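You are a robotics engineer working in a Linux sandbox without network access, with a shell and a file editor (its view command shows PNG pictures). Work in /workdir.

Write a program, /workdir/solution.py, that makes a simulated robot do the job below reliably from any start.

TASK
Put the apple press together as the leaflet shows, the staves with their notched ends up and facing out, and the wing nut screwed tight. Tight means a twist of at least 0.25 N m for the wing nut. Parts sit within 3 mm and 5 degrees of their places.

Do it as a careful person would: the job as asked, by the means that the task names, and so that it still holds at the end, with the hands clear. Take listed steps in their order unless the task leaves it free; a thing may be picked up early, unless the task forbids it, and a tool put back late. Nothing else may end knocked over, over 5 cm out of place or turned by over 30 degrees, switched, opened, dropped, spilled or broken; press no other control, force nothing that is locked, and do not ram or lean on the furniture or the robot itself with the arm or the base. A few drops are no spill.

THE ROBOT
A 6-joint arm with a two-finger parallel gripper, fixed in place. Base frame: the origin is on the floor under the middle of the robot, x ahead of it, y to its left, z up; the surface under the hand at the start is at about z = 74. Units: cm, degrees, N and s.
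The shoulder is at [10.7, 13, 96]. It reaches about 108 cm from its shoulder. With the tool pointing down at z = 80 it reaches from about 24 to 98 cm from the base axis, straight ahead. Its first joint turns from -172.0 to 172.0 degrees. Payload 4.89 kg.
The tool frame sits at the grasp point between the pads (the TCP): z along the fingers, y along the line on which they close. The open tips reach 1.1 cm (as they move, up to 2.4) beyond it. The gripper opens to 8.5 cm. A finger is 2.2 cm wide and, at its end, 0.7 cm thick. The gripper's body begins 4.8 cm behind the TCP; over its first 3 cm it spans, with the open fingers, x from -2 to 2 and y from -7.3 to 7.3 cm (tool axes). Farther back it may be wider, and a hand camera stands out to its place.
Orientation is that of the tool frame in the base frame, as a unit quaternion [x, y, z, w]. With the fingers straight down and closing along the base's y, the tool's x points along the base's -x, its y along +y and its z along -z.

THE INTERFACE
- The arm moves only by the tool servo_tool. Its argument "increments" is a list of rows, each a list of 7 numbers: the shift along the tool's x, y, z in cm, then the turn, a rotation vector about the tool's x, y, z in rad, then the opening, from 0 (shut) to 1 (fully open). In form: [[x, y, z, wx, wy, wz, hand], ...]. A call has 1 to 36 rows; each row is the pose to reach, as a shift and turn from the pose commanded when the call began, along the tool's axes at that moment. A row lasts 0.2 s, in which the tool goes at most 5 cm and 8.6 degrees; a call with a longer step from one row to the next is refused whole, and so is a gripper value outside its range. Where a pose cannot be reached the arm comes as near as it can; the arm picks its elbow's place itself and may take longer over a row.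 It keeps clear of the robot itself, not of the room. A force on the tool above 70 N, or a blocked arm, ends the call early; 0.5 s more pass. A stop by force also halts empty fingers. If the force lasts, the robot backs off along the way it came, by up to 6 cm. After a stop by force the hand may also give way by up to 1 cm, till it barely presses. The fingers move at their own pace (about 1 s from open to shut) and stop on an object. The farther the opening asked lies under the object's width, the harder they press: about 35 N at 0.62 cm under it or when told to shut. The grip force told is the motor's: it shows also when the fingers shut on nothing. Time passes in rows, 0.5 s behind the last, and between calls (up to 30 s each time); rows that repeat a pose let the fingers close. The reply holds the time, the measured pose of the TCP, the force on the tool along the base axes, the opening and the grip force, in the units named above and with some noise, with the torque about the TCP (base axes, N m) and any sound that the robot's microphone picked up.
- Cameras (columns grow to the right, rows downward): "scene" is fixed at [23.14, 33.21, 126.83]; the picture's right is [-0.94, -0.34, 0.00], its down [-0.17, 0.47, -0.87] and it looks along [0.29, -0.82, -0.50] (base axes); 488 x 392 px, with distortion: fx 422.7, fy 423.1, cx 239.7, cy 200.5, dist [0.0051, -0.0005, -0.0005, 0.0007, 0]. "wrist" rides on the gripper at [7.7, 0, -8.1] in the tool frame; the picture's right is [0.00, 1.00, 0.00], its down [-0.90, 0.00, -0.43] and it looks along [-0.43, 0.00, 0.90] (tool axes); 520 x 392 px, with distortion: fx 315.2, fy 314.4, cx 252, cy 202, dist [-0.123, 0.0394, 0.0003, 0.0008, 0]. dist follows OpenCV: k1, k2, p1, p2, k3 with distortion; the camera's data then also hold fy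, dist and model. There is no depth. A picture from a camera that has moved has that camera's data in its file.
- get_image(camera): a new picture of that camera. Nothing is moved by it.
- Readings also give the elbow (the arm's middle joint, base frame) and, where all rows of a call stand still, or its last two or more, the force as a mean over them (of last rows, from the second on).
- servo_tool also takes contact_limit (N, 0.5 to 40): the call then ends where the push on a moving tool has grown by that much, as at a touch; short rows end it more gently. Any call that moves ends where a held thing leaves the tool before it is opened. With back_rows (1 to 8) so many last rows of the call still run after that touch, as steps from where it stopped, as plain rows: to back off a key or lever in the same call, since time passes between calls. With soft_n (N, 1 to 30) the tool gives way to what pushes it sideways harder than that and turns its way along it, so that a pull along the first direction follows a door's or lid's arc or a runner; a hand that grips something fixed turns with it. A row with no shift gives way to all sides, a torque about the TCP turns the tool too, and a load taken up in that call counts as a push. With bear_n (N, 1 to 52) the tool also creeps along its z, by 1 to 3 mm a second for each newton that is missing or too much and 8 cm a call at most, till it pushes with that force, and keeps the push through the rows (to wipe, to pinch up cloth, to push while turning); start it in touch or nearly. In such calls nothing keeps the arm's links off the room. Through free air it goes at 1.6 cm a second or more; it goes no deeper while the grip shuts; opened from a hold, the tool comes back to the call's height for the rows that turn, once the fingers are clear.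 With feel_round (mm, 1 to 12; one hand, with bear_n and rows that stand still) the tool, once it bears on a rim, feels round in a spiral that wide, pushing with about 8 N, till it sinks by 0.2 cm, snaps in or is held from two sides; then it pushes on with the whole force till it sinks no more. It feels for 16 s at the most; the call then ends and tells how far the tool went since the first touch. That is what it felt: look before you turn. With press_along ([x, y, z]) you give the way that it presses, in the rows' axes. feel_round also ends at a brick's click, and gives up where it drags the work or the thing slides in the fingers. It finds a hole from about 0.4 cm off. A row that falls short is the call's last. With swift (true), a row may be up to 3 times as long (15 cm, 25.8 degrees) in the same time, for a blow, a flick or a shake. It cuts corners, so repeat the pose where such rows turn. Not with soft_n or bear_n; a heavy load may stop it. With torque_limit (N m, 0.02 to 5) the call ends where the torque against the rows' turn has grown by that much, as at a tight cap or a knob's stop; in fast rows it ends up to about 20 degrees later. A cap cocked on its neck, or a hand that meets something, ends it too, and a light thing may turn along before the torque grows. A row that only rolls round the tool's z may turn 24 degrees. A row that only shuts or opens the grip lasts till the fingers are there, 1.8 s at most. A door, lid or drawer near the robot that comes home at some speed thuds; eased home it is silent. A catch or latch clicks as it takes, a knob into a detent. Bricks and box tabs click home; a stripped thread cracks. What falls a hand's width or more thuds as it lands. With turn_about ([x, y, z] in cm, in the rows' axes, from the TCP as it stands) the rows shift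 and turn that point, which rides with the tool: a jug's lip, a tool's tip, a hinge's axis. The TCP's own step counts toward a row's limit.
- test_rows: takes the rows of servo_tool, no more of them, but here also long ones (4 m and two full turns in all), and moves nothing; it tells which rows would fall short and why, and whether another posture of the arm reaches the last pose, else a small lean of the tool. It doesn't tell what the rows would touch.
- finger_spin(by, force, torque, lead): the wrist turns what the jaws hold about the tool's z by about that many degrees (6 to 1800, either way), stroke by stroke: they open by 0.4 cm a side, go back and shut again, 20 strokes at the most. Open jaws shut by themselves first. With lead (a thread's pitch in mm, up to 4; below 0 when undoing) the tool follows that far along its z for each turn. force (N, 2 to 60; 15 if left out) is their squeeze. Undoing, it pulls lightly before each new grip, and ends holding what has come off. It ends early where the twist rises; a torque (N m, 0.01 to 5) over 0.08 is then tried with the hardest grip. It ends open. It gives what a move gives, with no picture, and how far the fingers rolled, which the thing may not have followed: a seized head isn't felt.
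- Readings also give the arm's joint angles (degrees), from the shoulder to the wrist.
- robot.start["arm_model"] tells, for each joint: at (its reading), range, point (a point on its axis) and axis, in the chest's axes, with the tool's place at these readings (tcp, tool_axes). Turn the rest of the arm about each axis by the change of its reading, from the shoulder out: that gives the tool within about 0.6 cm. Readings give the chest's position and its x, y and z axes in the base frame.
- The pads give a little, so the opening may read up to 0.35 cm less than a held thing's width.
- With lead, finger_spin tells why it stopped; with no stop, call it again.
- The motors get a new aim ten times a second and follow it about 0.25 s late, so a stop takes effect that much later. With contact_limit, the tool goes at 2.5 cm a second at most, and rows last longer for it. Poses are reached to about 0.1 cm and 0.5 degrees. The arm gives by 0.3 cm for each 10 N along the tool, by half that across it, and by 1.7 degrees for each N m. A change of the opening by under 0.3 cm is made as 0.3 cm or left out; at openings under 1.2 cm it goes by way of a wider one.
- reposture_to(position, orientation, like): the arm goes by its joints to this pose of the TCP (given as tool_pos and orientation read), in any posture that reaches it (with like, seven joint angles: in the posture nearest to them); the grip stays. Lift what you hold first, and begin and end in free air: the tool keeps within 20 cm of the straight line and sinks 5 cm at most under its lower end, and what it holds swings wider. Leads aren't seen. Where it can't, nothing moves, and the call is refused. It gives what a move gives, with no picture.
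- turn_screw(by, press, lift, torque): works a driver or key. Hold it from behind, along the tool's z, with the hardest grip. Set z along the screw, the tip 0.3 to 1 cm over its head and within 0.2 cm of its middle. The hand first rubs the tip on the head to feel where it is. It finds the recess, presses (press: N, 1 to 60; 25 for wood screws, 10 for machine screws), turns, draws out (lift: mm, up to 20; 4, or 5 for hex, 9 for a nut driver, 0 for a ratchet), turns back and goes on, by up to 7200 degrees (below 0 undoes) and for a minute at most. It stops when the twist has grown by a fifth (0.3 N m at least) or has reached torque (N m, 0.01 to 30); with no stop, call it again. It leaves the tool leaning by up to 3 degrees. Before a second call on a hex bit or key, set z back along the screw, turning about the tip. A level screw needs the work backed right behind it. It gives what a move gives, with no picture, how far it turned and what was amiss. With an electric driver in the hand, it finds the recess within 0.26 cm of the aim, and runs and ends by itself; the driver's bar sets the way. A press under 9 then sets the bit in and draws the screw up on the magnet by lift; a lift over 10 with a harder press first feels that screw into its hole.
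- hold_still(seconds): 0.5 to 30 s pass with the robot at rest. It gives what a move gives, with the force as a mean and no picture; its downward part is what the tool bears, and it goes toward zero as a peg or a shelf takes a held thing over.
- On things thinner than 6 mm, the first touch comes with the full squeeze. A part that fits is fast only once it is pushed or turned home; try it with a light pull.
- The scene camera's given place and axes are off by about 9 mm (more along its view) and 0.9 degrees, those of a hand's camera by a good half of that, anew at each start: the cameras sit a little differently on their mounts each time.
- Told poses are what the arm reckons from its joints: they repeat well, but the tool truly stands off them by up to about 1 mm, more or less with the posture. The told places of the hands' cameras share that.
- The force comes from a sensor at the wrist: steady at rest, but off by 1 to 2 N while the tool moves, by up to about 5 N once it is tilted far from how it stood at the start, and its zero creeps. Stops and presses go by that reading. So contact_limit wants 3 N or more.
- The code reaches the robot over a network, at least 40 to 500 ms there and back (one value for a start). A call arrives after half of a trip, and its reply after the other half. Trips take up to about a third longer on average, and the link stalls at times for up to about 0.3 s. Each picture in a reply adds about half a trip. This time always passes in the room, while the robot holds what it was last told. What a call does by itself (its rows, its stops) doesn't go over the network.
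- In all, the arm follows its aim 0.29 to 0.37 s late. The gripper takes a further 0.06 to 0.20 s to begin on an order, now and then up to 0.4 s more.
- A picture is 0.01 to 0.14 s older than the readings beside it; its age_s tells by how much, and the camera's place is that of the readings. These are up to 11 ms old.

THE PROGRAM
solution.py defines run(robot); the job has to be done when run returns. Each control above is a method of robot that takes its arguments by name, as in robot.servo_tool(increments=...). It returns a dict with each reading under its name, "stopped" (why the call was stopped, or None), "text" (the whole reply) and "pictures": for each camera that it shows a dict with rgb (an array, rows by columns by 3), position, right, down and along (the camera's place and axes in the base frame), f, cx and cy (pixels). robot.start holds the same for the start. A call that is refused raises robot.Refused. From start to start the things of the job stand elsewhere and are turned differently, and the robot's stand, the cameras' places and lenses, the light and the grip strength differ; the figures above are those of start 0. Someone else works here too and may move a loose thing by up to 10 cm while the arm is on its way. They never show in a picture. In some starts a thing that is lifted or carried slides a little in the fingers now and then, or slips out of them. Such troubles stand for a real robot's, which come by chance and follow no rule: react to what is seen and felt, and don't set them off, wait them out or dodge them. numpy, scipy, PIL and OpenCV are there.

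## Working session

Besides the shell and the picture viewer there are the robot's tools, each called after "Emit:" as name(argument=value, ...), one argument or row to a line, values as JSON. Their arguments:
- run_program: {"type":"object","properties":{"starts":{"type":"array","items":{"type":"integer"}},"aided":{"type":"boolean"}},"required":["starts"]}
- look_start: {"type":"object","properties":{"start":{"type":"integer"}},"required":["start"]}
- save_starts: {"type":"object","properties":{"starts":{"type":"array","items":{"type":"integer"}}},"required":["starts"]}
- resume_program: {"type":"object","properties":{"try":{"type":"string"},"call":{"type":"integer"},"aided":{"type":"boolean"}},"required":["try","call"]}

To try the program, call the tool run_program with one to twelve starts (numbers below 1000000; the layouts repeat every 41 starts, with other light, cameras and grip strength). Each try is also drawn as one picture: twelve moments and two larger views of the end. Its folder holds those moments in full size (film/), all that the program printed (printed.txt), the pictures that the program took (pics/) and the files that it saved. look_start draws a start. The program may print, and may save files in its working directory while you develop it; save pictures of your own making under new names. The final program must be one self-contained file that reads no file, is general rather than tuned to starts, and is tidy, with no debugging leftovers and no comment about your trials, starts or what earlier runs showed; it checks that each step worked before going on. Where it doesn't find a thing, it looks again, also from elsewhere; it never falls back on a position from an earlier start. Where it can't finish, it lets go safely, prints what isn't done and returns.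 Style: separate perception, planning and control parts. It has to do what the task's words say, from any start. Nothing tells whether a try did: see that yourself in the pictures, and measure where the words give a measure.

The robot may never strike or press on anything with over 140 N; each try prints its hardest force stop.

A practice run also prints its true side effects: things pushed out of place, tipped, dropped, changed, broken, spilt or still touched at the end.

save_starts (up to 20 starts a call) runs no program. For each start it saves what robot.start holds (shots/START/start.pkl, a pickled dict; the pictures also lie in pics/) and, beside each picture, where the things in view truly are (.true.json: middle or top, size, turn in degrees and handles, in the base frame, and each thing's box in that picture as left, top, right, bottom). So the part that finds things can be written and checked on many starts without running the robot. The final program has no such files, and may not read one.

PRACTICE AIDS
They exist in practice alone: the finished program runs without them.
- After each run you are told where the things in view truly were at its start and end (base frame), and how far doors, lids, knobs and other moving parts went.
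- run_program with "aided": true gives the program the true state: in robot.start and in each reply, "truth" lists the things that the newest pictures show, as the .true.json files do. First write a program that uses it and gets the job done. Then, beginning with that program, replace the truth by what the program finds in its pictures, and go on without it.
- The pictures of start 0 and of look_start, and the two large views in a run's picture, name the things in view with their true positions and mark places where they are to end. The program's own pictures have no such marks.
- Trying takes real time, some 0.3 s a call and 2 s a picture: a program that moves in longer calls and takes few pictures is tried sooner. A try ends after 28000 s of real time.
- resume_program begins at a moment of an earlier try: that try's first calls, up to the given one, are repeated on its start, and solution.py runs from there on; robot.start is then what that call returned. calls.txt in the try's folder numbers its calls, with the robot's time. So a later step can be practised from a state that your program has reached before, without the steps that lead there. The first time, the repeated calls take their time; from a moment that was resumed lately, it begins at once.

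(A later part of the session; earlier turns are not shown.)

```bash
cd /workdir/dev; cat src/d_find.py
```

```text
# =============================================================================
# Perception: finding things on the table
# =============================================================================

AREA = np.array([(-25.0, -125.0), (130.0, 125.0)])
ROBOT_FOOT = 60.0
LAYERS = np.array([0.4, 1.1, 1.9, 3.2, 5.0, 7.0, 8.8, 10.3])


def resting(shape, tilt=np.eye(4)):
    """The shape, tilted so, on the table with its middle over the origin."""
    middle, lowest = carry(tilt, shape.middle), carry(tilt, shape.corners)[:, 2].min()
    return shift(-middle[0], -middle[1], TABLE - lowest) @ tilt


class Volume:
    """A grid over a stretch of the table, and where each of its points lies in some pictures."""

    def __init__(self, pictures, low, high, layers=LAYERS, cell=0.5):
        self.low, self.cell, self.layers = np.array(low, float), cell, layers
        self.points = grid(*(np.arange(a, b, cell) for a, b in zip(low, high)), [TABLE])[:, :, 0].astype(np.float32)
        self.views, self.made = [], {}
        for picture in pictures:
            rough = self.points[::8, ::8]
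            inside = np.any([picture.within(picture.project(rough + z * UP), -60) for z in layers[[0, -1]]], 0)
            if inside.any():
                window = tuple(slice(max(8 * index.min() - 8, 0), 8 * index.max() + 8) for index in np.nonzero(inside))
                pixels = np.array([picture.project(self.points[window] + z * UP) for z in layers], np.float32)
                self.views.append((picture, (slice(None), *window), pixels, picture.shows(pixels)))
        self.count = self.votes(lambda picture: np.ones(picture.size[::-1], np.float32))

    def votes(self, map_of):
        """At each point, the sum over the pictures of a map's value."""
        total = np.zeros((len(self.layers), *self.points.shape[:2]), np.float32)
        for picture, window, pixels, shown in self.views:
            total[window] += sample(map_of(picture), pixels) * shown
        return total

    def evidence(self, colour):
        """Near 1 where all pictures show the colour; below zero where they show the bare table."""
        if colour not in self.made:
            votes = self.votes(lambda picture: picture.map(colour))
            if colour != "steel":
                votes -= self.votes(lambda picture: picture.map("empty") * (1 - picture.map(colour)))
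            self.made[colour] = votes / (self.count + 0.3)
        return self.made[colour]

    def candidates(self, shape, rest, headings, count):
        """The likeliest poses of a shape that lies on the table as rest says."""
        evidence = self.evidence(shape.colour)
        span = np.arange(-1, 1.001, 1 / np.ceil((shape.radius + 2) / self.cell))
        span *= self.cell / (span[1] - span[0])
        scores = np.zeros((len(headings), *evidence.shape[1:]), np.float32)
        for score, heading in zip(scores, headings):
            around = carry(inverse(turn("z", heading) @ rest), grid(span, span, TABLE + self.layers))
            distance = shape.distance(around)
            inside = (distance < 0.15) & (distance > -3.0)
            shell = (distance > 0.8) & (distance < 2.0) & inside.any((0, 1))
            for k in np.nonzero(inside.any((0, 1)))[0]:
                score += cv2.filter2D(evidence[k], -1, np.float32(inside[..., k] / inside.sum()))
                score -= cv2.filter2D(evidence[k].clip(0), -1, np.float32(0.7 * shell[..., k] / shell.sum()))
        best, found = scores.max(0), []
        peaks = np.argwhere((best == ndimage.maximum_filter(best, 5)) & (best > 0.08))
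        for i, j in peaks[np.argsort(-best[tuple(peaks.T)])][:count]:
            found.append(flat(*self.points[i, j, :2], headings[scores[:, i, j].argmax()], 0) @ rest)
        return found


def belied(thing, pictures, others, least):
    """Whether the pictures should show the thing well, but have less than a share of its edges in place."""
    good, total = np.sum([Edges(picture, thing, 3, others).agreement(2) for picture in pictures] + [(0, 0)], axis=0)
    log("    support %s %.2f of %d" % (thing.shape.name, good / max(total, 1), total))  #D
    return total > 50 and good < least * total


def in_view(thing, pictures):
    return [picture for picture in pictures if picture.within(picture.project(thing.middle), -40)]


def spun(pose, shape, degrees):
    """The pose turned about the upright through the shape's middle."""
    middle = shift(*carry(pose, shape.middle))
    return middle @ turn("z", degrees) @ inverse(middle) @ pose


def turned_about_middle(shape, axis, degrees):
    return shift(*shape.middle) @ turn(axis, degrees) @ shift(*-shape.middle)


def best_fit(shape, poses, pictures, others=(), reaches=(5, 3, 2), play=STANDING):
    """Fits the shape from each pose; returns the best thing, and the share of its edges that is seen."""
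    fits = []
    for pose in poses:
        thing = Thing(shape, pose)
        showing = in_view(thing, pictures)
        fits.append((thing, fit(thing, showing, play, reaches, others) if showing else 0))
    return max(fits, key=lambda found: found[1], default=(None, 0))


def room_at(points, things):
    """The distance of each point from the nearest of the things; below zero inside one."""
    distances = [thing.shape.distance(carry(inverse(thing.pose), points)) for thing in things]
    return np.min(distances, 0) if things else np.full(points.shape[:-1], 99.0)


def overlaps(thing, others):
    inner = (thing.shape.corners + thing.shape.middle) / 2
    return room_at(carry(thing.pose, np.r_[inner, thing.shape.middle[None]]), others).min() < -0.1


Look = namedtuple("Look", "headings spins reaches")
ROUND, TWOFOLD, ALL_WAYS = (0,), range(0, 180, 10), range(0, 360, 10)
LOOKS = {
    LEAFLET: Look(range(0, 360, 6), (0, 180), (25, 15, 8, 4, 2)),
    HOLDER: Look(TWOFOLD, (0,), (8, 5, 3, 2)),
    FOLLOWER: Look(ROUND, (0,), (6, 3, 2)),
    BLOCK: Look(TWOFOLD, (0,), (6, 3, 2)),
    HOOP: Look(TWOFOLD, (0, -7, 7, -14, 14), (6, 4, 3, 2)),
    STRAINER: Look(ROUND, (0, 11, 22, 33), (5, 3, 2)),
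    COLLAR: Look(ROUND, (0,), (6, 3, 2)),
    NUT: Look(ALL_WAYS, (0, 180), (6, 3, 2)),
    STAVE: Look(TWOFOLD, (0, -20, 20, 180, 160, 200), (6, 4, 3, 2)),
}


def usual_rest(shape):
    return resting(shape, turn("x", 90 * (shape is NUT)))


def find(shape, volume, pictures, others, number=1, least=0.4):
    """Finds up to a number of things of one shape, at rest on the table, that are not among the others."""
    look, found, kept = LOOKS[shape], [], []
    for pose in volume.candidates(shape, usual_rest(shape), look.headings, 2 * number + 3):
        if not overlaps(Thing(shape, pose), others):
            poses = [spun(pose, shape, degrees) for degrees in look.spins]
            found.append(best_fit(shape, poses, pictures, others, look.reaches))
    for thing, share in sorted(found, key=lambda pair: -pair[1]):
        if share > least and len(kept) < number and not overlaps(thing, [*others, *kept]):
            kept.append(thing)
    return kept


def promise(picture, shape, others):
    """A map: 1 where the shape's colour shows and no known thing explains it, below 0 where the shape can't be."""
    explained, covered = picture.map("hand").copy(), picture.map("hand").copy()
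    for thing in others:
        mask = picture.paint(thing.shape, thing.pose)
        alike = thing.shape.colour in (shape.colour, "paper")
        covered = np.maximum(covered, mask)
        explained = np.maximum(explained, mask if alike else mask * (picture.map(thing.shape.colour) > 0.3))
    colour = picture.map(shape.colour)
    if shape.colour == "steel":
        colour = cv2.morphologyEx(colour, cv2.MORPH_CLOSE, np.ones((13, 13), np.uint8))
    else:
        colour = np.where(cv2.dilate(explained, np.ones((5, 5), np.uint8)) > 0, np.minimum(colour, 0), colour)
    away = cv2.distanceTransform(np.uint8(np.maximum(picture.map(shape.colour), np.maximum(colour, covered)) < 0.5), cv2.DIST_L2, 3)
    return cv2.blur(colour, (3, 3)) - np.minimum(away / 4, 2)


OTHER_RESTS = {
    STAVE: [turn("y", 90), turn("y", -90), turn("x", 90), turn("x", -90), turn("x", 180)],
    STRAINER: [turn("x", 180)],
    FOLLOWER: [FOLLOWER_ON_SIDE],
    BLOCK: [turn("x", 90), turn("y", 90)],
    NUT: [np.eye(4), turn("x", -90)],
}


def rests_near(thing):
    """The poses in which a thing would be at rest on the table, about where it is and pointing as it does."""
    poses = []
    for rest in [usual_rest(thing.shape), *(resting(thing.shape, tilt) for tilt in OTHER_RESTS.get(thing.shape, ()))]:
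        axis = turn("y", -90 * (abs(rest[2, 2]) < 0.7))
        heading = heading_of(thing.pose @ axis) - heading_of(rest @ axis)
        poses += [flat(*thing.middle[:2], heading + half, 0) @ rest for half in (0, 180)]
    return poses


class Hunt:
    """The search for one thing about a point, however it may lie."""

    def __init__(self, shape, pictures, others, point, clutter=()):
        self.shape, self.pictures, self.others, self.area = shape, pictures, others, (point[:2] - 32, point[:2] + 32)
        self.maps = {picture: promise(picture, shape, others) for picture in pictures}
        self.skin = np.random.default_rng(0).permutation(np.concatenate([solid.skin(0.8) for solid in shape.solids]))[:80]
        self.volume = Volume(pictures, *self.area, np.arange(0.4, 24, 0.8), 0.8)
        self.cells = self.volume.points + self.volume.layers[:, None, None, None] * UP
        self.room = room_at(self.cells, [*others, *clutter])

    def worth(self, points):
        """How well sets of points cover the promise of the pictures and keep out of other things."""
        index = (points - self.cells[0, 0, 0])[..., [2, 0, 1]].reshape(-1, 3).T / self.volume.cell
        worth = 4 * ndimage.map_coordinates(self.room, index, order=1, mode="nearest").clip(-1, 0).reshape(points.shape[:-1])
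        for picture, values in self.maps.items():
            pixels = picture.project(points)
            worth += sample(values, pixels) * picture.within(pixels) / len(self.maps)
        return worth.mean(-1)

    def swarm(self):
        """Poses of any tilt that have much worth, found by trial from the cells where the promise is greatest."""
        random, skin = np.random.default_rng(0), self.skin - self.shape.middle
        votes = self.volume.votes(self.maps.get) * (self.room > 0.2)
        seeds = self.cells[votes > max(1.2, 0.6 * votes.max())]
        if not len(seeds):
            return []

        def rated(turns, middles):
            points = skin @ turns.swapaxes(-1, -2) + middles[..., None, :]
            lift = np.clip(TABLE - points[..., 2].min(-1), 0, None)[..., None] * UP
            return self.worth(points + lift[..., None, :]), turns, middles + lift

        turns = Rotation.from_quat(random.normal(size=(8000, 4))).as_matrix()
        anchors = np.einsum("ijk,ik->ij", turns, random.choice(skin, len(turns)))
        worth, turns, middles = rated(turns, random.choice(seeds, len(turns)) - anchors)
        best = np.argsort(-worth)[:40]
        turns, middles = turns[best], middles[best]
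        for size in np.geomspace(1.0, 0.1, 24):
            steps = size * random.normal(size=(40, 24, 6)) * (np.arange(24) > 0)[:, None]
            nudges = Rotation.from_rotvec(0.3 * steps[..., 3:].reshape(-1, 3)).as_matrix().reshape(40, 24, 3, 3)
            tried = rated(nudges @ turns[:, None], middles[:, None] + 0.7 * steps[..., :3])
            worth, turns, middles = (values[np.arange(40), tried[0].argmax(1)] for values in tried)
        poses = []
        for k in np.argsort(-worth):
            pose = frame(turns[k], middles[k]) @ shift(*-self.shape.middle)
            if not any(gap(pose, other)[0] < 1.5 and gap(pose, other)[1] < 25 for other in poses):
                poses.append(pose)
        return poses[:5]

    def fits(self, poses, play):
        """The fits from these poses that the pictures bear out and that rest on something, with their marks."""
        found = []
        for pose in poses:
            thing, share = best_fit(self.shape, [pose], self.pictures, self.others, (6, 4, 3, 2), play)
            points = carry(thing.pose, 0.9 * self.skin + 0.1 * self.shape.middle)
            worth, room = self.worth(points), np.minimum(room_at(points, self.others), points[:, 2] - TABLE)
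            if share > 0.4 and worth > 0.08 and -0.7 < room.min() < 0.9:
                thing.play, thing.note = play, "%.2f %.2f %.2f" % (share, worth, room.min())  #D
                thing.play = play
                found.append((share + 0.2 * worth + 0.03 * thing.pose[2, 2] + 0.05 * (play is STANDING), thing))
        return sorted(found, key=lambda pair: -pair[0])

    def result(self, guesses=()):
        """The thing, or None if it is not there."""
        shape, look = self.shape, LOOKS[self.shape]
        usual = Volume(self.pictures, *self.area).candidates(shape, usual_rest(shape), look.headings, 12)
        usual = [pose for pose in usual if not overlaps(Thing(shape, pose), self.others)][:2]
        usual = [spun(pose, shape, degrees) for pose in usual for degrees in look.spins]
        tilted = [*guesses, *self.swarm()]
        flips = [turned_about_middle(shape, axis, angle) for axis, angle in zip("xxyz", (0, 180, 180, 180))]
        nudges = [turned_about_middle(shape, axis, angle) for axis in "xyz" for angle in (-30, -12, 12, 30)]
        free = self.fits(usual + [pose @ flip for pose in tilted for flip in flips], ANY_WAY)
        leads = [thing for _, thing in free[:1]] + [Thing(shape, pose) for pose in tilted[:2]]
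        lying = self.fits(usual + [pose for lead in leads for pose in rests_near(lead)], STANDING)
        for changes in (nudges, flips, nudges):
            if free and not (lying and lying[0][0] > 1.0):
                free = sorted(free + self.fits([free[0][1].pose @ change for change in changes], ANY_WAY), key=lambda pair: -pair[0])
        mark, thing = max(lying + free, key=lambda pair: pair[0], default=(0, None))
        if thing:  #D
            log("  hunt %s %.2f" % (shape.name, mark), thing.middle, "down", thing.pose[2, :3], "free" * (thing.play is ANY_WAY), thing.note)  #D
        if thing and (thing.play is ANY_WAY or lean_of(thing.pose @ inverse(usual_rest(shape))) > 5):
            thing.askew = self.pictures
        return thing


FAST = np.array([0.08, 0.06, 0.08, 0.01, 0.01, 0.01])
SLACK = np.array([0.3, 0.06, 0.3, 0.01, 0.08, 0.01])


class Load(Thing):
    """A part between the fingers; its pose is in the tool's frame."""

    def __init__(self, shape, pose, width):
        super().__init__(shape, pose)
        self.width = width

    def follow(self, picture, others, doubt=1.0):
        """Follows the part if it has slid down or swung between the pads; returns the share of it that is seen.

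        The fit is less exact than the pose known from the grasp, so a change has to be clear, by the doubt.
        """
        down = -picture.tool[2, :3] * [1, 0, 1]

        def sight(depth, angle, play, reaches):
            seen = Thing(self.shape, shift(*depth * down) @ turn("y", angle) @ self.pose)
            return fit(seen, [picture], play, reaches, others, held=True, pivot=inverse(self.pose)[:3, 3]), seen

        options = [(sight(0, 0, FAST, (3, 2))[0], self.pose)]
        for depth in np.arange(0.2, 1.7, 0.2):
            share, seen = sight(depth, 0, FAST, (4, 2))
            options.append((share - 0.05 * doubt, shift(*((seen.middle - self.middle) @ down) * down) @ self.pose))
        for depth, angle in itertools.product((0, 0.5), (0, -5, 5, -12, 12)):
            share, seen = sight(depth, angle, SLACK, (6, 3, 2))
            options.append((share - 0.15 * doubt, seen.pose))
        share, pose = max(options, key=lambda option: option[0])
        log("  held %.2f %.2f %.2f" % (options[0][0], max(o[0] for o in options[1:9]), max(o[0] for o in options[9:])), loc(self.pose, pose))  #D
        self.pose = pose
        overlay("%04d_held" % picture.time, picture, [], [self], others)  #D
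        return share


def table_in(pictures):
    """The upright prism over the table's top."""
    volume = Volume(pictures, *AREA, layers=np.ones(1), cell=2.0)
    bare = volume.votes(lambda picture: cv2.blur(picture.map("table"), (5, 5)))[0] > 0.6
    patches = ndimage.label(ndimage.binary_opening(bare, np.ones((3, 3))))[0]
    top = volume.points[patches == np.bincount(patches[patches > 0], minlength=2).argmax()]
    return Solid(np.r_[top - 50 * UP, top + 50 * UP])


class Clutter:
    """Whatever else stands about: the space that no picture shows as empty or as a known thing."""

    def __init__(self, pictures, known):
        self.cell, heights = 2.0, np.arange(1.0, 40, 2.0)
        volume = Volume(pictures, *AREA, layers=heights, cell=self.cell)

        def unexplained(picture):
            mask = picture.map("empty").copy()
            for thing in known:
                picture.paint(thing.shape, thing.pose, mask)
            return 1 - cv2.dilate(cv2.blur(mask, (3, 3)), np.ones((7, 7), np.uint8))

        empty = volume.votes(lambda picture: cv2.blur(picture.map("empty"), (7, 7))) > 0.8
        foot = (volume.votes(unexplained)[0] > 0.6) & ~empty[0]
        foot &= np.linalg.norm(volume.points[..., :2], axis=2) > ROBOT_FOOT
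        filled = ndimage.binary_opening(foot, np.ones((2, 2))) & ~np.logical_or.accumulate(empty, 0)
        filled[0, 0, 0] = True
        self.field = (ndimage.distance_transform_edt(~filled) - 1) * self.cell
        self.origin = np.array([TABLE + heights[0], *AREA[0]])

    def distance(self, points):
        index = (points[..., [2, 0, 1]] - self.origin) / self.cell
        above = np.maximum(index[..., 0] - len(self.field) + 1, 0) * self.cell
        found = ndimage.map_coordinates(self.field, index.reshape(-1, 3).T, order=1, mode="nearest")
        return found.reshape(above.shape) + above
```

```bash
cd /workdir/dev; cat src/e_plan.py
```

```text
# =============================================================================
# Planning: the arm's joints, room to move, grasps and routes
# =============================================================================

SHOULDER = np.array([6.0, 0.0, 96.0])
UPPER_ARM, FOREARM, WRIST_SIDE, WRIST_DROP, HAND_LENGTH = 42.5, 39.22, 13.39, 10.0, 24.2
JOINT_LOW = np.array([-113.0, -85.0, 5.0, -55.0, 12.0, -172.0])
JOINT_HIGH = np.array([150.0, 105.0, 158.0, 255.0, 165.0, 172.0])
FAR = 4.0
STAND_OFF = 9.0


def swing_axes(swing):
    zero = np.zeros_like(swing)
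    return np.stack([np.cos(swing), np.sin(swing), zero], -1), np.stack([-np.sin(swing), np.cos(swing), zero], -1)


def arm_at(joints):
    """For rows of six joint angles: the tool's poses, and the elbow and the three wrist joints."""
    swing, lift, bend, pitch, yaw, roll = np.radians(joints).T[..., None]
    out, side = swing_axes(swing[:, 0])
    elbow = SHOULDER + UPPER_ARM * (np.sin(lift) * out + np.cos(lift) * UP)
    first = elbow + FOREARM * (np.sin(lift + bend) * out + np.cos(lift + bend) * UP)
    slope = lift + bend - pitch
    ahead = np.cos(slope) * out - np.sin(slope) * UP
    second = first + WRIST_SIDE * side
    third = second + WRIST_DROP * ahead
    z = np.cos(yaw) * side - np.sin(yaw) * (np.cos(slope) * UP + np.sin(slope) * out)
    x = -np.cos(roll) * ahead - np.sin(roll) * np.cross(z, ahead)
    poses = np.tile(np.eye(4), (len(joints), 1, 1))
    poses[:, :3] = np.stack([x, np.cross(z, x), z, third + HAND_LENGTH * z], -1)
    return poses, (elbow, first, second, third)


def joints_for(poses):
    """The joint angles, elbow up, for each of the tool's poses; NaN where it is out of reach."""
    x, z = poses[:, :3, 0], poses[:, :3, 2]
    third = poses[:, :3, 3] - HAND_LENGTH * z - SHOULDER
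    with np.errstate(invalid="ignore", divide="ignore"):
        swing = np.arctan2(third[:, 1], third[:, 0]) - np.arcsin(WRIST_SIDE / np.hypot(third[:, 0], third[:, 1]))
        out, side = swing_axes(swing)
        ahead = unit(np.cross(z, side))
        first = third - WRIST_DROP * ahead
        along, up = (first * out).sum(1), first[:, 2]
        bend = np.arccos((along ** 2 + up ** 2 - UPPER_ARM ** 2 - FOREARM ** 2) / (2 * UPPER_ARM * FOREARM))
        lift = np.arctan2(along, up) - np.arctan2(FOREARM * np.sin(bend), UPPER_ARM + FOREARM * np.cos(bend))
        slope = np.arctan2(-ahead[:, 2], (ahead * out).sum(1))
        roll = np.arctan2(-(x * np.cross(z, ahead)).sum(1), -(x * ahead).sum(1))
        joints = np.degrees(np.c_[swing, lift, bend, lift + bend - slope, np.arccos((z * side).sum(1)), roll])
        joints[~((joints > JOINT_LOW) & (joints < JOINT_HIGH)).all(1)] = np.nan
    return joints


def strain(joints):
    """How near each posture is to the ends of the joints' ranges."""
    room = np.minimum(joints - JOINT_LOW, JOINT_HIGH - joints)
    return (np.clip(1 - room / [12, 10, 30, 30, 35, 12], 0, 1) ** 2).sum(1)


def arm_balls(joints):
    """Balls that cover the arm behind the gripper, and how far they and the hand keep from the robot itself."""
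    poses, (elbow, first, second, third) = arm_at(joints)
    side, z = (second - first) / WRIST_SIDE, poses[:, :3, 2]

    def chain(a, b, count):
        return a[:, None] + (b - a)[:, None] * np.linspace(0, 1, count)[:, None]

    upper = chain(SHOULDER + 13.8 * side, elbow + 13.8 * side, 8)
    fore = chain(elbow, first, 9)
    wrist = np.concatenate([chain(first - 2 * side, second, 4), chain(second, third, 3)], 1)
    hand = chain(third - 2 * z, third + 9 * z, 4)
    balls = np.concatenate([upper, fore, wrist, hand], 1)
    radii = np.r_[np.full(8, 6.5), np.full(9, 5.0), np.full(7, 5.0), np.full(4, 4.8)]
    corners = np.array([(8.2, 0, -10.3), (0, 5, -7), (0, -5, -7), (0, 0, 0), (-3.5, 0, -10.5), (0, 0, -12)])
    outer = np.concatenate([corners @ poses[:, :3, :3].swapaxes(1, 2) + poses[:, None, :3, 3], hand], 1)
    column = np.broadcast_to(SHOULDER + np.outer(np.arange(-40, 8, 6), UP), (len(joints), 8, 3))
    inner = np.concatenate([upper, fore, column], 1)
    apart = np.linalg.norm(outer[:, :, None] - inner[:, None], axis=-1)
    apart -= np.r_[np.full(6, 3.0), np.full(4, 4.5)][:, None] + np.r_[np.full(8, 7.0), np.full(9, 5.0), np.full(8, 11.0)]
    return balls, radii, apart.min((1, 2))


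class Cloud:
    """Points on the skin of some solids, in bunches, for quick tests of distance."""

    def __init__(self, solids, spacing=1.0):
        points = np.concatenate([solid.skin(spacing) for solid in solids])
        bunches = [points[np.unique(np.round(points / 0.35), axis=0, return_index=True)[1]]]
        while len(bunches[0]) > 40:
            ordered = [bunch[np.argsort(bunch[:, np.ptp(bunch, axis=0).argmax()])] for bunch in bunches]
            bunches = [half for bunch in ordered for half in np.array_split(bunch, 2)]
        self.points = np.array([np.resize(bunch, (len(bunches[0]), 3)) for bunch in bunches])
        self.centres = (self.points.min(1) + self.points.max(1)) / 2
        self.radii = np.linalg.norm(self.points - self.centres[:, None], axis=2).max(1)

    def distance(self, poses, things):
        """For each pose of the cloud, its distance to the nearest of the things, up to FAR."""
        least = np.full(len(poses), FAR)
        for thing in things:
            local = (inverse(thing.pose) @ poses)[:, :3].swapaxes(1, 2)
            rough = thing.shape.distance(self.centres @ local[:, :3] + local[:, 3:])
            pose, bunch = np.nonzero(rough - self.radii < np.minimum(least, (rough + self.radii).min(1) + 1e-6)[:, None])
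            fine = thing.shape.distance(self.points[bunch] @ local[pose, :3] + local[pose, 3:])
            np.minimum.at(least, pose, fine.min(1))
        return least


@functools.lru_cache(None)
def hand_cloud(opening):
    return Cloud(make_hand(opening).bulk)


@functools.lru_cache(None)
def shape_cloud(shape):
    return Cloud(shape.bulk)


TABLE_TOP = Thing(Shape("table", "table", [box((-300, 300), (-300, 300), (-50, 0))]), flat(0, 0))


def clearances(poses, opening, things, own=()):
    """For each pose of the tool: its joints, the room between robot and things, and that to the table and own.

    The room is below zero where the pose is out of reach.
    """
    joints = joints_for(poses)
    room, under = np.full((2, len(poses)), -1.0)
    live = np.nonzero(~np.isnan(joints[:, 0]))[0]
    cloud = hand_cloud(round(min(opening, WIDEST), 1))
    under[live] = cloud.distance(poses[live], [TABLE_TOP, *own])
    live = live[under[live] > -0.5]
    if len(live):
        balls, radii, least = arm_balls(joints[live])
        least = np.where(least > 0, FAR, -1)
        for thing in [TABLE_TOP, *things]:
            least = np.minimum(least, (thing.shape.distance(carry(inverse(thing.pose), balls)) - radii).min(1))
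        room[live] = np.minimum(least, cloud.distance(poses[live], things))
    return joints, room, under


Grasp = namedtuple("Grasp", "pose width cost berth", defaults=[2.4])


def pinches(lowest, closing, down, width, tilts, cost=0.0, best=0.0):
    """Grasps that close along an axis, leaning about it from down, with the pads reaching as far as lowest."""
    closing, down = np.array(closing, float), np.array(down, float)
    across = np.cross(closing, down)
    grasps = []
    for tilt, sign in itertools.product(tilts, (1, -1)):
        s, c = np.sin(np.radians(tilt)), np.cos(np.radians(tilt))
        z, y = c * down - s * across, sign * closing
        tip = lowest - 1.1 * abs(s) * down - 1.2 * s * across
        pose = frame(np.c_[np.cross(y, z), y, z], tip - tip_reach(width) * z)
        grasps.append(Grasp(pose, width, cost + (abs(abs(tilt) - best) / 30) ** 2))
    return grasps


def camera_low(grasps):
    """The grasps in which the camera is on the lower side of the hand, and sees what hangs under it."""
    return [grasp for grasp in grasps if grasp.pose[2, 0] < 0]


def both_ways(*tilts):
    return sorted({sign * tilt for tilt in tilts for sign in (1, -1)})


def spins(step_degrees):
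    return np.array([turn("z", angle) for angle in np.arange(0, 360, step_degrees)])


class Handling:
    """How a part may be held.

    grasps are for putting it on the press, others only for setting it down elsewhere, upright or else
    in one of the tilts; turns leave it looking the same; it comes down on its place from the height entry.
    In cramped places each grasp may also be made with the fingers less far apart.
    """

    def __init__(self, grasps, others, turns, entry, tilts=()):
        cramped = [grasp._replace(cost=grasp.cost + 2, berth=0.9) for grasp in grasps + others]
        self.grasps, self.turns, self.entry, self.tilts = grasps + others + cramped, turns, entry, tilts
        self.final = np.arange(len(self.grasps)) < len(grasps)


def either_side(lowest, closing, down, width, tilts, cost=0.0, best=0.0):
    """Pinches of a part that lies on one side or the other; lowest is given as a point and a depth."""
    point, depth = lowest
    return [grasp for way in (down, -down) for grasp in pinches(point + depth * way, closing, way, width, tilts, cost, best)]


X, Y, Z = np.eye(3)
HANDLING = {
    STAVE: Handling(
        camera_low(pinches((-0.175, 0, 8.9), X, -Z, 1.05, both_ways(8, 16, 24, 32, 40), best=24)),
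        pinches((-0.175, 0, 8.9), X, -Z, 1.05, both_ways(0, 52, 64, 76), 0.3)
        + pinches((0, 0, 7.8), Y, -Z, 3.8, both_ways(0, 12, 24, 36, 48, 60, 72, 84), 0.3)
        + either_side((7.0 * Z, 0.48), Y, X, 3.8, both_ways(0, 20, 35, 45, 55), 0.3, 45)
        + [grasp for z in (1.3, 3.0, 5.0, 9.3) for grasp in either_side((z * Z, 0.48), Y, X, 3.8, both_ways(0, 22, 45), 1.0, 22)]
        + [grasp for z in (2.0, 5.5) for grasp in either_side((z * Z, 0.6), X, Y, 1.4, both_ways(0, 25, 50), 1.0)]
        + pinches((0, 0, 2.0), X, Z, 1.4, both_ways(0, 25, 50), 1.0)
        + pinches((0, 0, 1.7), Y, Z, 3.8, both_ways(0, 20, 40, 60, 75), 2.0)
        + pinches((-0.2, 0, 9.4), Y, -Z, 3.8, both_ways(0, 20, 40, 60, 72), 2.0),
        spins(360), RING_TOP - FLOOR, [turn("y", 90), turn("y", -90), turn("x", 90), turn("x", -90)]),
    STRAINER: Handling(
        pinches((0, 0, 0.6), X, -Z, 2.4, (32, 38, 44, 50, 56), best=38),
        pinches((0, 0, 0.6), X, -Z, 2.4, (0, 15, 64)) + pinches((0, 2.8, 0.19), Z, -Y, 0.38, (0,), 2.0),
        spins(15), SPINDLE_TOP - FLOOR, [turn("x", 45)]),
    HOOP: Handling(
        pinches((8.3, 0, 0.2), Y, -Z, 1.35, (0, -12, -24, -36, -48), best=12), [], spins(180), 2.5),
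    FOLLOWER: Handling(
        pinches((0, 0, 7.0), X, -Z, 2.95, (20, 28, 36, 44, 52), best=24),
        pinches((0, 0, 6.0), X, -Z, 2.95, (0, 20, 40, 55, 65, 72, 80, 88, 100, 113, 130)), spins(15), 14.5,
        [FOLLOWER_ON_SIDE]),
    BLOCK: Handling(
        pinches((0, 0, 0.5), Y, -Z, 4.2, both_ways(0, 12, 24, 36, 48)),
        pinches((0, 0.5, 1.17), Z, -Y, 2.35, both_ways(0, 20), 2.0), spins(180), 5.3, [turn("x", 48), turn("x", 132)]),
    COLLAR: Handling(
        pinches((0, 0, 0.15), X, -Z, 3.7, (0, 12, 24, 36)), pinches((0, 0, 0.15), X, -Z, 3.7, (48, 56)), spins(15), 2.9),
    NUT: Handling(
        pinches((0, 0, 1.0), X, -Z, NUT_SPAN, (0,)),
        either_side((2.06 * Z, 1.03), X, Y, NUT_SPAN, both_ways(0, 30, 38, 45, 52), best=45)
        + either_side((1.0 * Z, 0.55), Z, Y, 2.0, (0,), 2.0),
        spins(180), SPINDLE_TOP - THREAD_START, [turn("x", 90), turn("x", -90)]),
}


def jaws_round(grasp, taking):
    """The opening with which the hand comes to a part or leaves it."""
    return min(grasp.width + (grasp.berth if taking else min(grasp.berth, 1.2)), WIDEST)


def grasp_costs(shape, pose, things, shunned, taking, rise, usable):
    """For each usable grasp and each turn of a part at this pose, the cost of taking or leaving it there.

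    Poses of the tool like those shunned cost more.
    """
    handling = HANDLING[shape]
    costs = np.full((len(handling.grasps), len(handling.turns)), np.inf)
    backs = np.array([shift(z=-back) for back in (0, 2, 4.5, STAND_OFF)])
    rises = np.array([shift(z=height) for height in np.linspace(0, rise, int(rise / 2.5) + 2)[1:]])
    for width, berth in {(grasp.width, grasp.berth) for grasp in handling.grasps}:
        chosen = [k for k, grasp in enumerate(handling.grasps) if (grasp.width, grasp.berth) == (width, berth) and usable[k]]
        if not chosen:
            continue
        tools = (pose @ handling.turns @ np.array([handling.grasps[k].pose for k in chosen])[:, None]).reshape(-1, 4, 4)
        opening = jaws_round(handling.grasps[chosen[0]], taking)
        stages = [(np.eye(4), back, opening, [Thing(shape, pose)]) for back in backs]
        stages += [(up, np.eye(4), width, []) for up in rises]
        live, worst = np.arange(len(tools)), np.zeros(len(tools))
        for up, back, jaws, own in stages:
            joints, room, under = clearances(up @ tools[live] @ back, jaws, things, own)
            if own and not back[2, 3]:
                first = np.full((len(tools), 6), np.nan)
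                first[live] = joints
            cost = 2 * strain(joints) + 4 * np.clip(1 - room / 2, 0, 1) ** 2 + 6 * (room < 0.25)
            worst[live] = np.maximum(worst[live], cost)
            live = live[(room > 0.25 * (berth > 1)) & (under > 0.08) & (np.abs(joints - first[live]).max(1) < 90)]
        found = np.full(len(tools), np.inf)
        found[live] = worst[live]
        for other in shunned:
            found += 4 * ((np.linalg.norm((tools - other)[:, :3, 3], axis=1) < 2.5) & ((tools * other)[:, :3, :3].sum((1, 2)) > 2.85))
        costs[chosen] = found.reshape(len(chosen), -1)
    return costs + np.array([grasp.cost / 2 for grasp in handling.grasps])[:, None]


def straight(start, goal, spacing=2.0):
    distance, angle = gap(start, goal)
    count = int(np.ceil(max(distance / spacing, angle / (1.9 * spacing), 1e-9)))
    return np.array([between(start, goal, (k + 1) / count) for k in range(count)])


def sweep(start, goal):
    """The tool's poses while the joints go evenly from one posture to another."""
    a, b = joints_for(np.array([start, goal]))
    if np.abs(a - b).max() < 1e-6:
        return goal[None]
    poses = arm_at(np.linspace(a, b, 400))[0]
    moved = np.linalg.norm(np.diff(poses[:, :3, 3], axis=0), axis=1)
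    turned = np.degrees(np.linalg.norm(np.diff(poses[:, :3, :3], axis=0), axis=(1, 2)) / np.sqrt(2))
    way = np.cumsum(np.maximum(moved / 1.7, turned / 3.2))
    picked = np.searchsorted(way, np.linspace(0, way[-1], int(way[-1]) + 2)[1:-1])
    return np.concatenate([poses[picked + 1], goal[None]])


def aloft(pose, height):
    """The pose raised to a height, and drawn in or out as far as it takes to be in easy reach."""
    if pose[2, 3] >= height:
        return pose
    out = unit((pose[:3, 3] - SHOULDER) * [1, 1, 0])
    pulls = np.array([0, -1, 1, -2, 2, -4, 4, -6, 6, -9, 9, -12, 12, -16, -20])
    poses = np.array([shift(*(pull * out + (height - pose[2, 3]) * UP)) @ pose for pull in pulls])
    joints = joints_for(poses)
    cost = np.nan_to_num(np.abs(pulls) + 3 * strain(joints), nan=np.inf)
    return poses[cost.argmin()] if np.isfinite(cost.min()) else None


def passable(path, opening, things, held, margin):
    """Whether robot and load keep the margin along a path; straight above its ends less will do."""
    joints, room, under = clearances(path, opening, things)
    if np.isnan(joints).any() or np.abs(np.diff(joints, axis=0)).max() > 30:
        return False
    rooms = [room, under]
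    if held:
        rooms.append(shape_cloud(held.shape).distance(path @ held.pose, [TABLE_TOP, *things]))
    steps = np.diff(path, axis=0)
    way = np.r_[0, np.cumsum(np.linalg.norm(steps[:, :2, 3], axis=1) + 3 * np.linalg.norm(steps[:, :3, :3], axis=(1, 2)))]
    for room in rooms:
        ends = np.minimum(min(room[0], 1) - 0.3 + 0.2 * way, min(room[-1], 1) - 0.3 + 0.2 * (way[-1] - way))
        if (room < np.minimum(margin, ends)).any():
            return False
    return True


def routes(start, goal, opening, things, held=None):
    """Yields free paths between two poses: the low and direct ones first."""
    def vias():
        for height in (0, 92, 97, 102, 107, 112, 118):
            yield aloft(start, height), aloft(goal, height)
        for rise, height in itertools.product((5, 10), (102, 110, 118)):
            ends = [raised(pose, np.clip(height - pose[2, 3], 0, rise)) for pose in (start, goal)]
            yield ends[0], aloft(start, height), aloft(goal, height), ends[1]
        joints = joints_for(np.array([start, goal]))
        for height, lift, bend in itertools.product((0, 100, 108, 116), (-5, -25), (85, 105)):
            tucked = [arm_at(np.array([[q[0], lift, bend, lift + bend + 10, 90, q[5]]]))[0][0] for q in joints]
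            yield aloft(start, height), *tucked, aloft(goal, height)

    for margin in (3.0, 1.5):
        for via in vias():
            if any(pose is None for pose in via) or np.isnan(joints_for(np.array(via))).any():
                continue
            legs = [straight(start, via[0]), *map(sweep, via, via[1:]), straight(via[-1], goal)]
            if passable(np.concatenate([start[None], *legs]), opening, things, held, margin):
                yield np.concatenate([leg[(len(leg) - 1) % 2::2] for leg in legs])


def view_of(point, distance, heading, dip):
    """The tool's pose at which the camera looks at a point, toward a heading and so far below level."""
    return shift(*point) @ turn("z", heading + 90) @ turn("x", 90 + dip) @ shift(z=-distance) @ inverse(CAMERA_MOUNT)


def bearing(point):
    return np.degrees(np.arctan2(point[1] - SHOULDER[1], point[0] - SHOULDER[0]))


def survey_views(middle):
    """Views from high above anything on the table, on arcs about the robot either side of a bearing."""
    arcs = [(33, 124, 72, side) for side in (-22, 9, 40)]
    arcs += [(radius, 122, 66, side) for radius, side in ((56, 38), (68, 24), (56, 10), (68, -4), (56, -18), (68, -30))]
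    views = []
    for radius, height, dip, side in arcs:
        heading = max(middle + side, -90)
        views.append(view_of(carry(flat(*SHOULDER[:2], heading, 0), (radius, 0, height)), 0, heading, dip))
    return views


def views_near(point, distance, heading, dip):
    """Views of a point that are in easy reach, those most like the one asked for first."""
    options = list(itertools.product((0, 6, 12, 20), (0, -25, 25, -50, 50, -80, 80, 180), (0, -12, 12, -24)))
    poses = np.array([view_of(point, distance + far, heading + side, dip + up) for far, side, up in options])
    cost = np.abs(options) @ [0.08, 0.02, 0.05] + 3 * strain(joints_for(poses))
    return poses[np.argsort(cost)[:np.isfinite(cost).sum()]]


Move = namedtuple("Move", "grasp hold target entry final cost")
EASY = 6.0


def spots_for(shape, things, table, near):
    """Yields places with free table round them; first those in easy reach and not far from a point."""
    points = grid(np.arange(-20, 90, 3.0), np.arange(-90, 90, 3.0), [TABLE + 1]).reshape(-1, 3)
    points = points[table.distance(points) < -shape.radius - 3]
    room = np.minimum(room_at(points, things), room_at(points + 8 * UP, things))
    cost = (np.abs(np.linalg.norm((points - SHOULDER)[:, :2], axis=1) - 60) / 10) ** 2
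    cost += np.clip(16 - room, 0, None) ** 2 / 15 + np.linalg.norm(points - near, axis=1) / 30
    cost[(room < shape.radius + 2) | (np.vectorize(bearing, signature="(3)->()")(points) < -95)] = np.inf
    while np.isfinite(cost.min(initial=np.inf)):
        spot = points[cost.argmin()]
        cost[np.linalg.norm(points - spot, axis=1) < 9] = np.inf
        yield spot


def overhead(shape, place):
    """How far above its place a part hangs clear of the press."""
    return max(HANDLING[shape].entry, TABLE + FLOOR + STAVE_HEIGHT - place[2, 3]) + 1.5


class Planner:
    """Plans the moves of parts of one shape toward their places."""

    def __init__(self, shape, places, things, table, shunned):
        self.shape, self.places, self.things, self.table, self.shunned = shape, places, things, table, shunned
        self.handling = HANDLING[shape]
        self.every = np.ones(len(self.handling.grasps), bool)

    def costs(self, pose, part, taking, rise, usable):
        others = [thing for thing in self.things if thing is not part]
        return grasp_costs(self.shape, pose, others, self.shunned, taking, rise, usable)

    def mounting(self, part):
        return [self.costs(place, part, False, overhead(self.shape, place), self.handling.final) for place in self.places]

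    def cheapest(self, taking, targets, leaving, onward, final):
        """The move with the least cost of taking, leaving and going on from there."""
        total = taking.min(1) + np.min(leaving, 2) + np.reshape(onward, (-1, 1))
        target, k = np.unravel_index(total.argmin(), total.shape)
        start, end = self.handling.turns[taking[k].argmin()], self.handling.turns[leaving[target][k].argmin()]
        grasp, entry = self.handling.grasps[k], self.handling.entry if final else 0.5
        return Move(grasp, start @ grasp.pose, targets[target] @ end @ inverse(start), entry, final, total.min())

    def direct(self, part):
        """The best way to take a part straight to one of the places."""
        taking = self.costs(part.pose, part, True, 2.5, self.handling.final)
        return self.cheapest(taking, self.places, self.mounting(part), 0, True)

    def detour(self, taking, part=None):
        """The best way, if there is one, to a free spot on the table from which the part can be taken anew."""
        others = [thing for thing in self.things if thing is not part]
        spots = list(itertools.islice(spots_for(self.shape, others, self.table, self.places[0][:3, 3]), 12))
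        mounting, moves = np.min(self.mounting(part), (0, 2)), []
        usable = np.isfinite(taking.min(1)) | self.handling.final

        def best_at(spots, tilts, span):
            stops = [flat(*spot[:2], heading, 0) @ resting(self.shape, tilt)
                     for spot in spots for heading in np.arange(0, span, 20) for tilt in tilts]
            there = [self.costs(stop, part, True, 2.5, usable) for stop in stops]
            onward = np.minimum((np.min(there, 2) + mounting).min(1), 3 * EASY) + EASY / 2
            return self.cheapest(taking, stops, there, onward, False)

        for first in range(0, len(spots) if np.isfinite(taking.min()) else 0, 3):
            moves.append(best_at(spots[first:first + 3], [np.eye(4)], 360 / len(self.handling.turns)))
            if moves[-1].cost < 3 * EASY:
                break
        if moves and self.handling.tilts and not any(np.isfinite(move.cost) for move in moves):
            moves.append(best_at(spots[:2], self.handling.tilts, 360))
        return sorted([move for move in moves if np.isfinite(move.cost)], key=lambda move: move.cost)[:1]

    def fetch(self, parts):
        """The part that is best taken next, and its move."""
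        options = [(part, self.direct(part)) for part in parts]
        for part, move in sorted(options, key=lambda option: option[1].cost):
            if min(option[1].cost for option in options) > EASY + (len(options) > len(parts)) * 2 * EASY:
                options += [(part, move) for move in self.shift_aside(part)]
        return min(options, key=lambda option: option[1].cost)

    def shift_aside(self, part):
        """The move, if there is one, that takes a part to a free spot."""
        return self.detour(self.costs(part.pose, part, True, 2.5, self.every), part)

    def set_aside(self, move):
        """The move, if there is one, that puts the part in the hand down on the table."""
        taking = np.array([[0 if grasp is move.grasp else np.inf] for grasp in self.handling.grasps])
        return [other._replace(hold=move.hold, target=other.target @ other.hold @ inverse(move.hold))
                for other in self.detour(taking)]


def like_turn(shape, pose, other):
    """The turn that leaves a shape looking the same and brings its pose nearest to another."""
    turns = HANDLING[shape].turns
    turns = spins(1) if len(turns) > 2 else turns
    return turns[(pose @ turns * other)[:, :3, :3].sum((1, 2)).argmax()]


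def adapted(move, part, planned):
    """The move for a part whose pose is now better known, with the hand as near as may be to the planned pose."""
    spin = like_turn(part.shape, part.pose, planned @ inverse(move.hold))
    return move._replace(hold=spin @ move.hold, target=move.target @ inverse(spin))
```

```bash
cd /workdir/dev; cat src/f_arm.py; cat x_common.py; cat build.py go.sh
```

```text
# =============================================================================
# Control: moving the arm and working the gripper
# =============================================================================


class Setback(Exception):
    """A step did not come off and may be tried again; where is the point about which to look first."""

    def __init__(self, reason, where=None):
        super().__init__(reason)
        self.where = where


class Arm:
    """The robot's arm.

    All rows count from the pose last commanded, which is not told; aim is the estimate of it.
    After a touch it is known only roughly, and each move through free air then improves it.
    """

    def __init__(self, robot):
        self.robot, self.reading, self.eye = robot, robot.start, Eye()
        self.aim, self.jaws, self.samples, self.load = self.pose, WIDEST, 1, None

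    @property
    def pose(self):
        return frame(Rotation.from_quat(self.reading["orientation"]).as_matrix(), self.reading["tool_pos"])

    @property
    def opening(self):
        return self.reading["opening"]

    def rows(self, poses):
        """The poses as rows of the servo; turns run on smoothly past half a circle."""
        rows, last = [], np.zeros(3)
        for pose in poses:
            twist = to_twist(inverse(self.aim) @ pose)
            other_way = twist[3:] * (1 - 2 * np.pi / max(np.linalg.norm(twist[3:]), 1e-9))
            last = min(twist[3:], other_way, key=lambda turning: np.linalg.norm(turning - last))
            rows.append([*map(float, twist[:3]), *map(float, last), self.jaws / WIDEST])
        return rows

    def follow(self, poses, **options):
        """Goes through the poses; returns why it was stopped, if it was."""
        for first in range(0, len(poses), 20):
            batch = poses[first:first + 20]
            try:
                self.reading = self.robot.servo_tool(increments=self.rows(batch), **options)
            except self.robot.Refused as refusal:
                raise Setback(f"a move was refused: {refusal}") from refusal
            stopped, self.aim = self.reading["stopped"], batch[-1]
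            if stopped or "bear_n" in options or "soft_n" in options:
                self.aim, self.samples = self.pose, 0
            self.mind_load()
            if stopped:
                return stopped
        return None

    def mind_load(self):
        if self.load and self.opening < 0.4 * self.load.width:
            load, self.load = self.load, None
            raise Setback(f"the {load.shape.name} slipped out of the fingers", carry(self.pose, load.middle))

    def fly(self, poses):
        """Goes through the poses in free air."""
        stopped = self.follow(poses)
        if stopped or gap(self.pose, poses[-1])[0] > 1.5:
            self.aim, self.samples = self.pose, 0
            self.rest()
            raise Setback(stopped or "the arm fell short of its way", self.pose[:3, 3])
        self.samples = min(self.samples + 1, 6)
        self.aim = between(self.aim, self.pose, 1 / self.samples)

    def can_follow(self, poses):
        picked = np.unique(np.linspace(0, len(poses) - 1, 30).astype(int))
        return "would fall short" not in self.robot.test_rows(increments=self.rows(poses[picked]))

    def glide(self, pose, spacing=2.0):
        self.fly(straight(self.aim, pose, spacing))

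    def feel_toward(self, pose, spacing, limit, **options):
        """Moves toward a pose until the push has grown by the limit; returns whether it was stopped."""
        return bool(self.follow(straight(self.aim, pose, spacing), contact_limit=limit, **options))

    def line_up(self, pose, point):
        """Goes to a pose, with a point that rides on the tool exactly over its place."""
        self.glide(pose, 0.5)
        for _ in range(3):
            error = carry(self.pose, point) - carry(pose, point)
            if np.hypot(*error[:2]) < 0.04:
                break
            self.aim = shift(*error) @ pose
            self.follow([pose])

    def roll(self, degrees, **options):
        """Turns about the tool's own axis."""
        angles = np.linspace(0, degrees, int(abs(degrees) / 20) + 2)[1:]
        return self.follow([self.aim @ turn("z", angle) for angle in angles], **options)

    def set_jaws(self, opening):
        self.jaws = float(np.clip(opening, 0, WIDEST))
        return self.follow([self.aim] * 2)

    def rest(self):
        self.reading = self.robot.hold_still(seconds=1.0)
        self.mind_load()

    def picture(self):
        Picture.time = self.reading["t"]  #D
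        return Picture(self.robot.get_image(camera="wrist")["pictures"]["wrist"], self.eye, self.opening, self.load)
import pickle,time
np.set_printoptions(precision=2,suppress=True,linewidth=170)
log=print
def overlay(name,pic,things,held=(),others=(),k=2):
    E=[Edges(pic,t,2,others,False) for t in things]+[Edges(pic,t,2,others,True) for t in held]
    im=cv2.resize(pic.raw[:,:,::-1].copy(),None,fx=k,fy=k,interpolation=cv2.INTER_CUBIC)
    for e in E:
        if not len(e.points): continue
        for p,r,w in zip(pic.lens(carry(e.view(),e.points)),np.abs(e.misfit()),e.weight):
            cv2.circle(im,tuple(np.round(((p+.5)*k-.5)*8).astype(int).tolist()),8,(0,255,0) if r<1 and w>.5 else (255,0,255),-1,cv2.LINE_AA,3)
    cv2.imwrite(name+'.jpg',im)
def off(a,b):
    d=inverse(a)@b; t=to_twist(d); return np.r_[b[:3,3]-a[:3,3],np.degrees(a[:3,:3]@t[3:])]
def loc(a,b):
    t=to_twist(inverse(a)@b); return np.r_[t[:3],np.degrees(t[3:])]
def say(arm,tag):
    r=arm.reading; print('  ',tag,'t',r['t'],'STOP' if 'as much as was asked' in (r['stopped'] or '') else r['stopped'] or '',r['contact_force'],r['opening'],r.get('sound',''))
SHAPES={s.name:s for s in (BASE,STAVE,STRAINER,HOOP,FOLLOWER,BLOCK,COLLAR,NUT,LEAFLET,HOLDER)}
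class Counted:
    def __init__(s,robot): s.r,s.n,s.start,s.Refused=robot,0,robot.start,robot.Refused
    def __getattr__(s,k):
        def f(**a):
            s.n+=1
            if k=='servo_tool' and FUSE[0] is not None:
                rows=a['increments']
                if 'contact_limit' in a or rows[0][6]>0: FUSE[0]=None
                elif len(rows)<=FUSE[0]: FUSE[0]-=len(rows)
                else:
                    n=FUSE[0]; FUSE[0]=None; s.n+=1
                    rows=[list(r) for r in rows[:n+3]]; rows+=[list(rows[-1])]*(n+3-len(rows))
                    for r in rows[n:]: r[6]=min(1,(FUSE[1]+2.0)/8.5)
                    s.r.servo_tool(increments=rows)
                    r=dict(s.r.servo_tool(increments=[[0]*7]*3)); r['stopped']='SABOTAGE'; print('SABOTAGE',FUSE[2],np.array(r['tool_pos'])); return r
            r=getattr(s.r,k)(**a)
            if k=='get_image' and 'truth' in r: TRUTH.append(r['truth']); del TRUTH[:-4]
            return r
        return f
FUSE=[None,0,'']; TRUTH=[]
def true_near(thing):
    T=[t for L in TRUTH for t in L if thing.shape.name in str(t.get('name',''))and 'holder' not in t['name']]
    c=[np.array(t.get('centre',t.get('middle'))) for t in T]
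    return 'off %.2f'%min([np.linalg.norm(x-thing.middle) for x in c]+[99])
def save_state(job):
    b,a=job.bench,job.arm
    pack=lambda L:[(t.shape.name,t.pose) for t in L]
    pickle.dump(dict(base=b.base.pose,mounted=pack(b.mounted),loose=pack(b.loose),scenery=pack(b.scenery),mount=a.eye.mount,grey=a.eye.grey,aim=a.aim,jaws=a.jaws,n=a.robot.n,
        table=b.table.corners,clutter=b.clutter[0].shape.__dict__),open('state_%d.pkl'%a.robot.n,'wb'))
    print('STATE',a.robot.n,'t',a.reading['t'])
def load_state(job,path):
    d=pickle.load(open(path,'rb')); b,a=job.bench,job.arm
    un=lambda L:[Thing(SHAPES[n],p) for n,p in L]
    b.base=Thing(BASE,d['base']); b.mounted,b.loose,b.scenery=un(d['mounted']),un(d['loose']),un(d['scenery']); b.table=Solid(d['table'])
    a.eye.mount,a.eye.grey,a.aim,a.jaws=d['mount'],d['grey'],d['aim'],d['jaws']
    if hasattr(a.robot,'n'): a.robot.n=d['n']
    c=Clutter.__new__(Clutter); c.__dict__.update(d['clutter']); b.clutter=[Thing(c,np.eye(4))]
RESUME='/workdir/runs/026_start22/state_230.pkl'
def resume(job):
    if RESUME:
        load_state(job,RESUME); a=job.arm
        if gap(a.aim,a.pose)[0]>.5: a.aim,a.samples,a.jaws=a.pose,0,0.0
KEPT=[0]
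def keep(tag,shape,pictures,things,extra):
    KEPT[0]+=1
    P=[dict({k:v for k,v in p.__dict__.items() if k not in('maps','eye','load','raw')},png=cv2.imencode('.png',p.raw)[1],load=p.load and (p.load.shape.name,p.load.pose)) for p in pictures]
    if P: pickle.dump(dict(shape=shape.name,pictures=P,mount=pictures[0].eye.mount,grey=pictures[0].eye.grey,things=[(t.shape.name,t.pose) for t in things],extra=extra),open('%s_%04d_%d.pkl'%(tag,Picture.time,KEPT[0]),'wb'))
def unkeep(path):
    d=pickle.load(open(path,'rb')); eye=Eye(); eye.mount,eye.grey=d['mount'],d['grey']; P=[]
    for q in d['pictures']:
        p=Picture.__new__(Picture); p.__dict__.update(q); p.eye,p.maps,p.raw=eye,{},cv2.imdecode(q['png'],1); p.time=0
        p.load=q['load'] and Thing(SHAPES[q['load'][0]],q['load'][1]); P.append(p)
    return SHAPES[d['shape']],P,[Thing(SHAPES[n],p) for n,p in d['things']],d['extra']
RATE={}
DROPS={}
def sabotage(job,when):
    a=job.arm; k=len(job.bench.mounted)
    if when!='lift' or not RATE or DROPS.get(k): return
    rng=np.random.default_rng([int(abs(a.robot.start['tool_pos'][0])*1000),int(a.reading['t']*10)]); DROPS[k]=1
    if rng.random()<RATE.get(a.load.shape.name,RATE['*']): FUSE[:]=int(rng.integers(*RATE['rows'])),a.load.width,a.load.shape.name
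RATE={}
"""usage: build.py [--final] [extra dev files]"""
import glob,sys
final='--final' in sys.argv
files=sorted(glob.glob('/workdir/dev/src/*.py'))+[a for a in sys.argv[1:] if a!='--final']
parts=[open(f).read().rstrip('\n') for f in files]
text='\n\n\n'.join(parts)+'\n'
if final: text=''.join(l for l in text.splitlines(True) if not l.rstrip().endswith('#D'))
open('/workdir/solution.py','w').write(text)
#!/bin/bash
# go.sh RESUME_PATH|- 'RATE dict'
cd /workdir/dev
if [ "$1" = "-" ]; then R=None; else R="'/workdir/runs/$1'"; fi
sed -i "s|^RESUME=.*|RESUME=$R|" x_common.py; sed -i '$ d' x_common.py; echo "RATE=$2" >> x_common.py
python3 build.py x_common.py; python3 -c "import ast;ast.parse(open('/workdir/solution.py').read())"; tail -2 x_common.py | cut -c1-80
```

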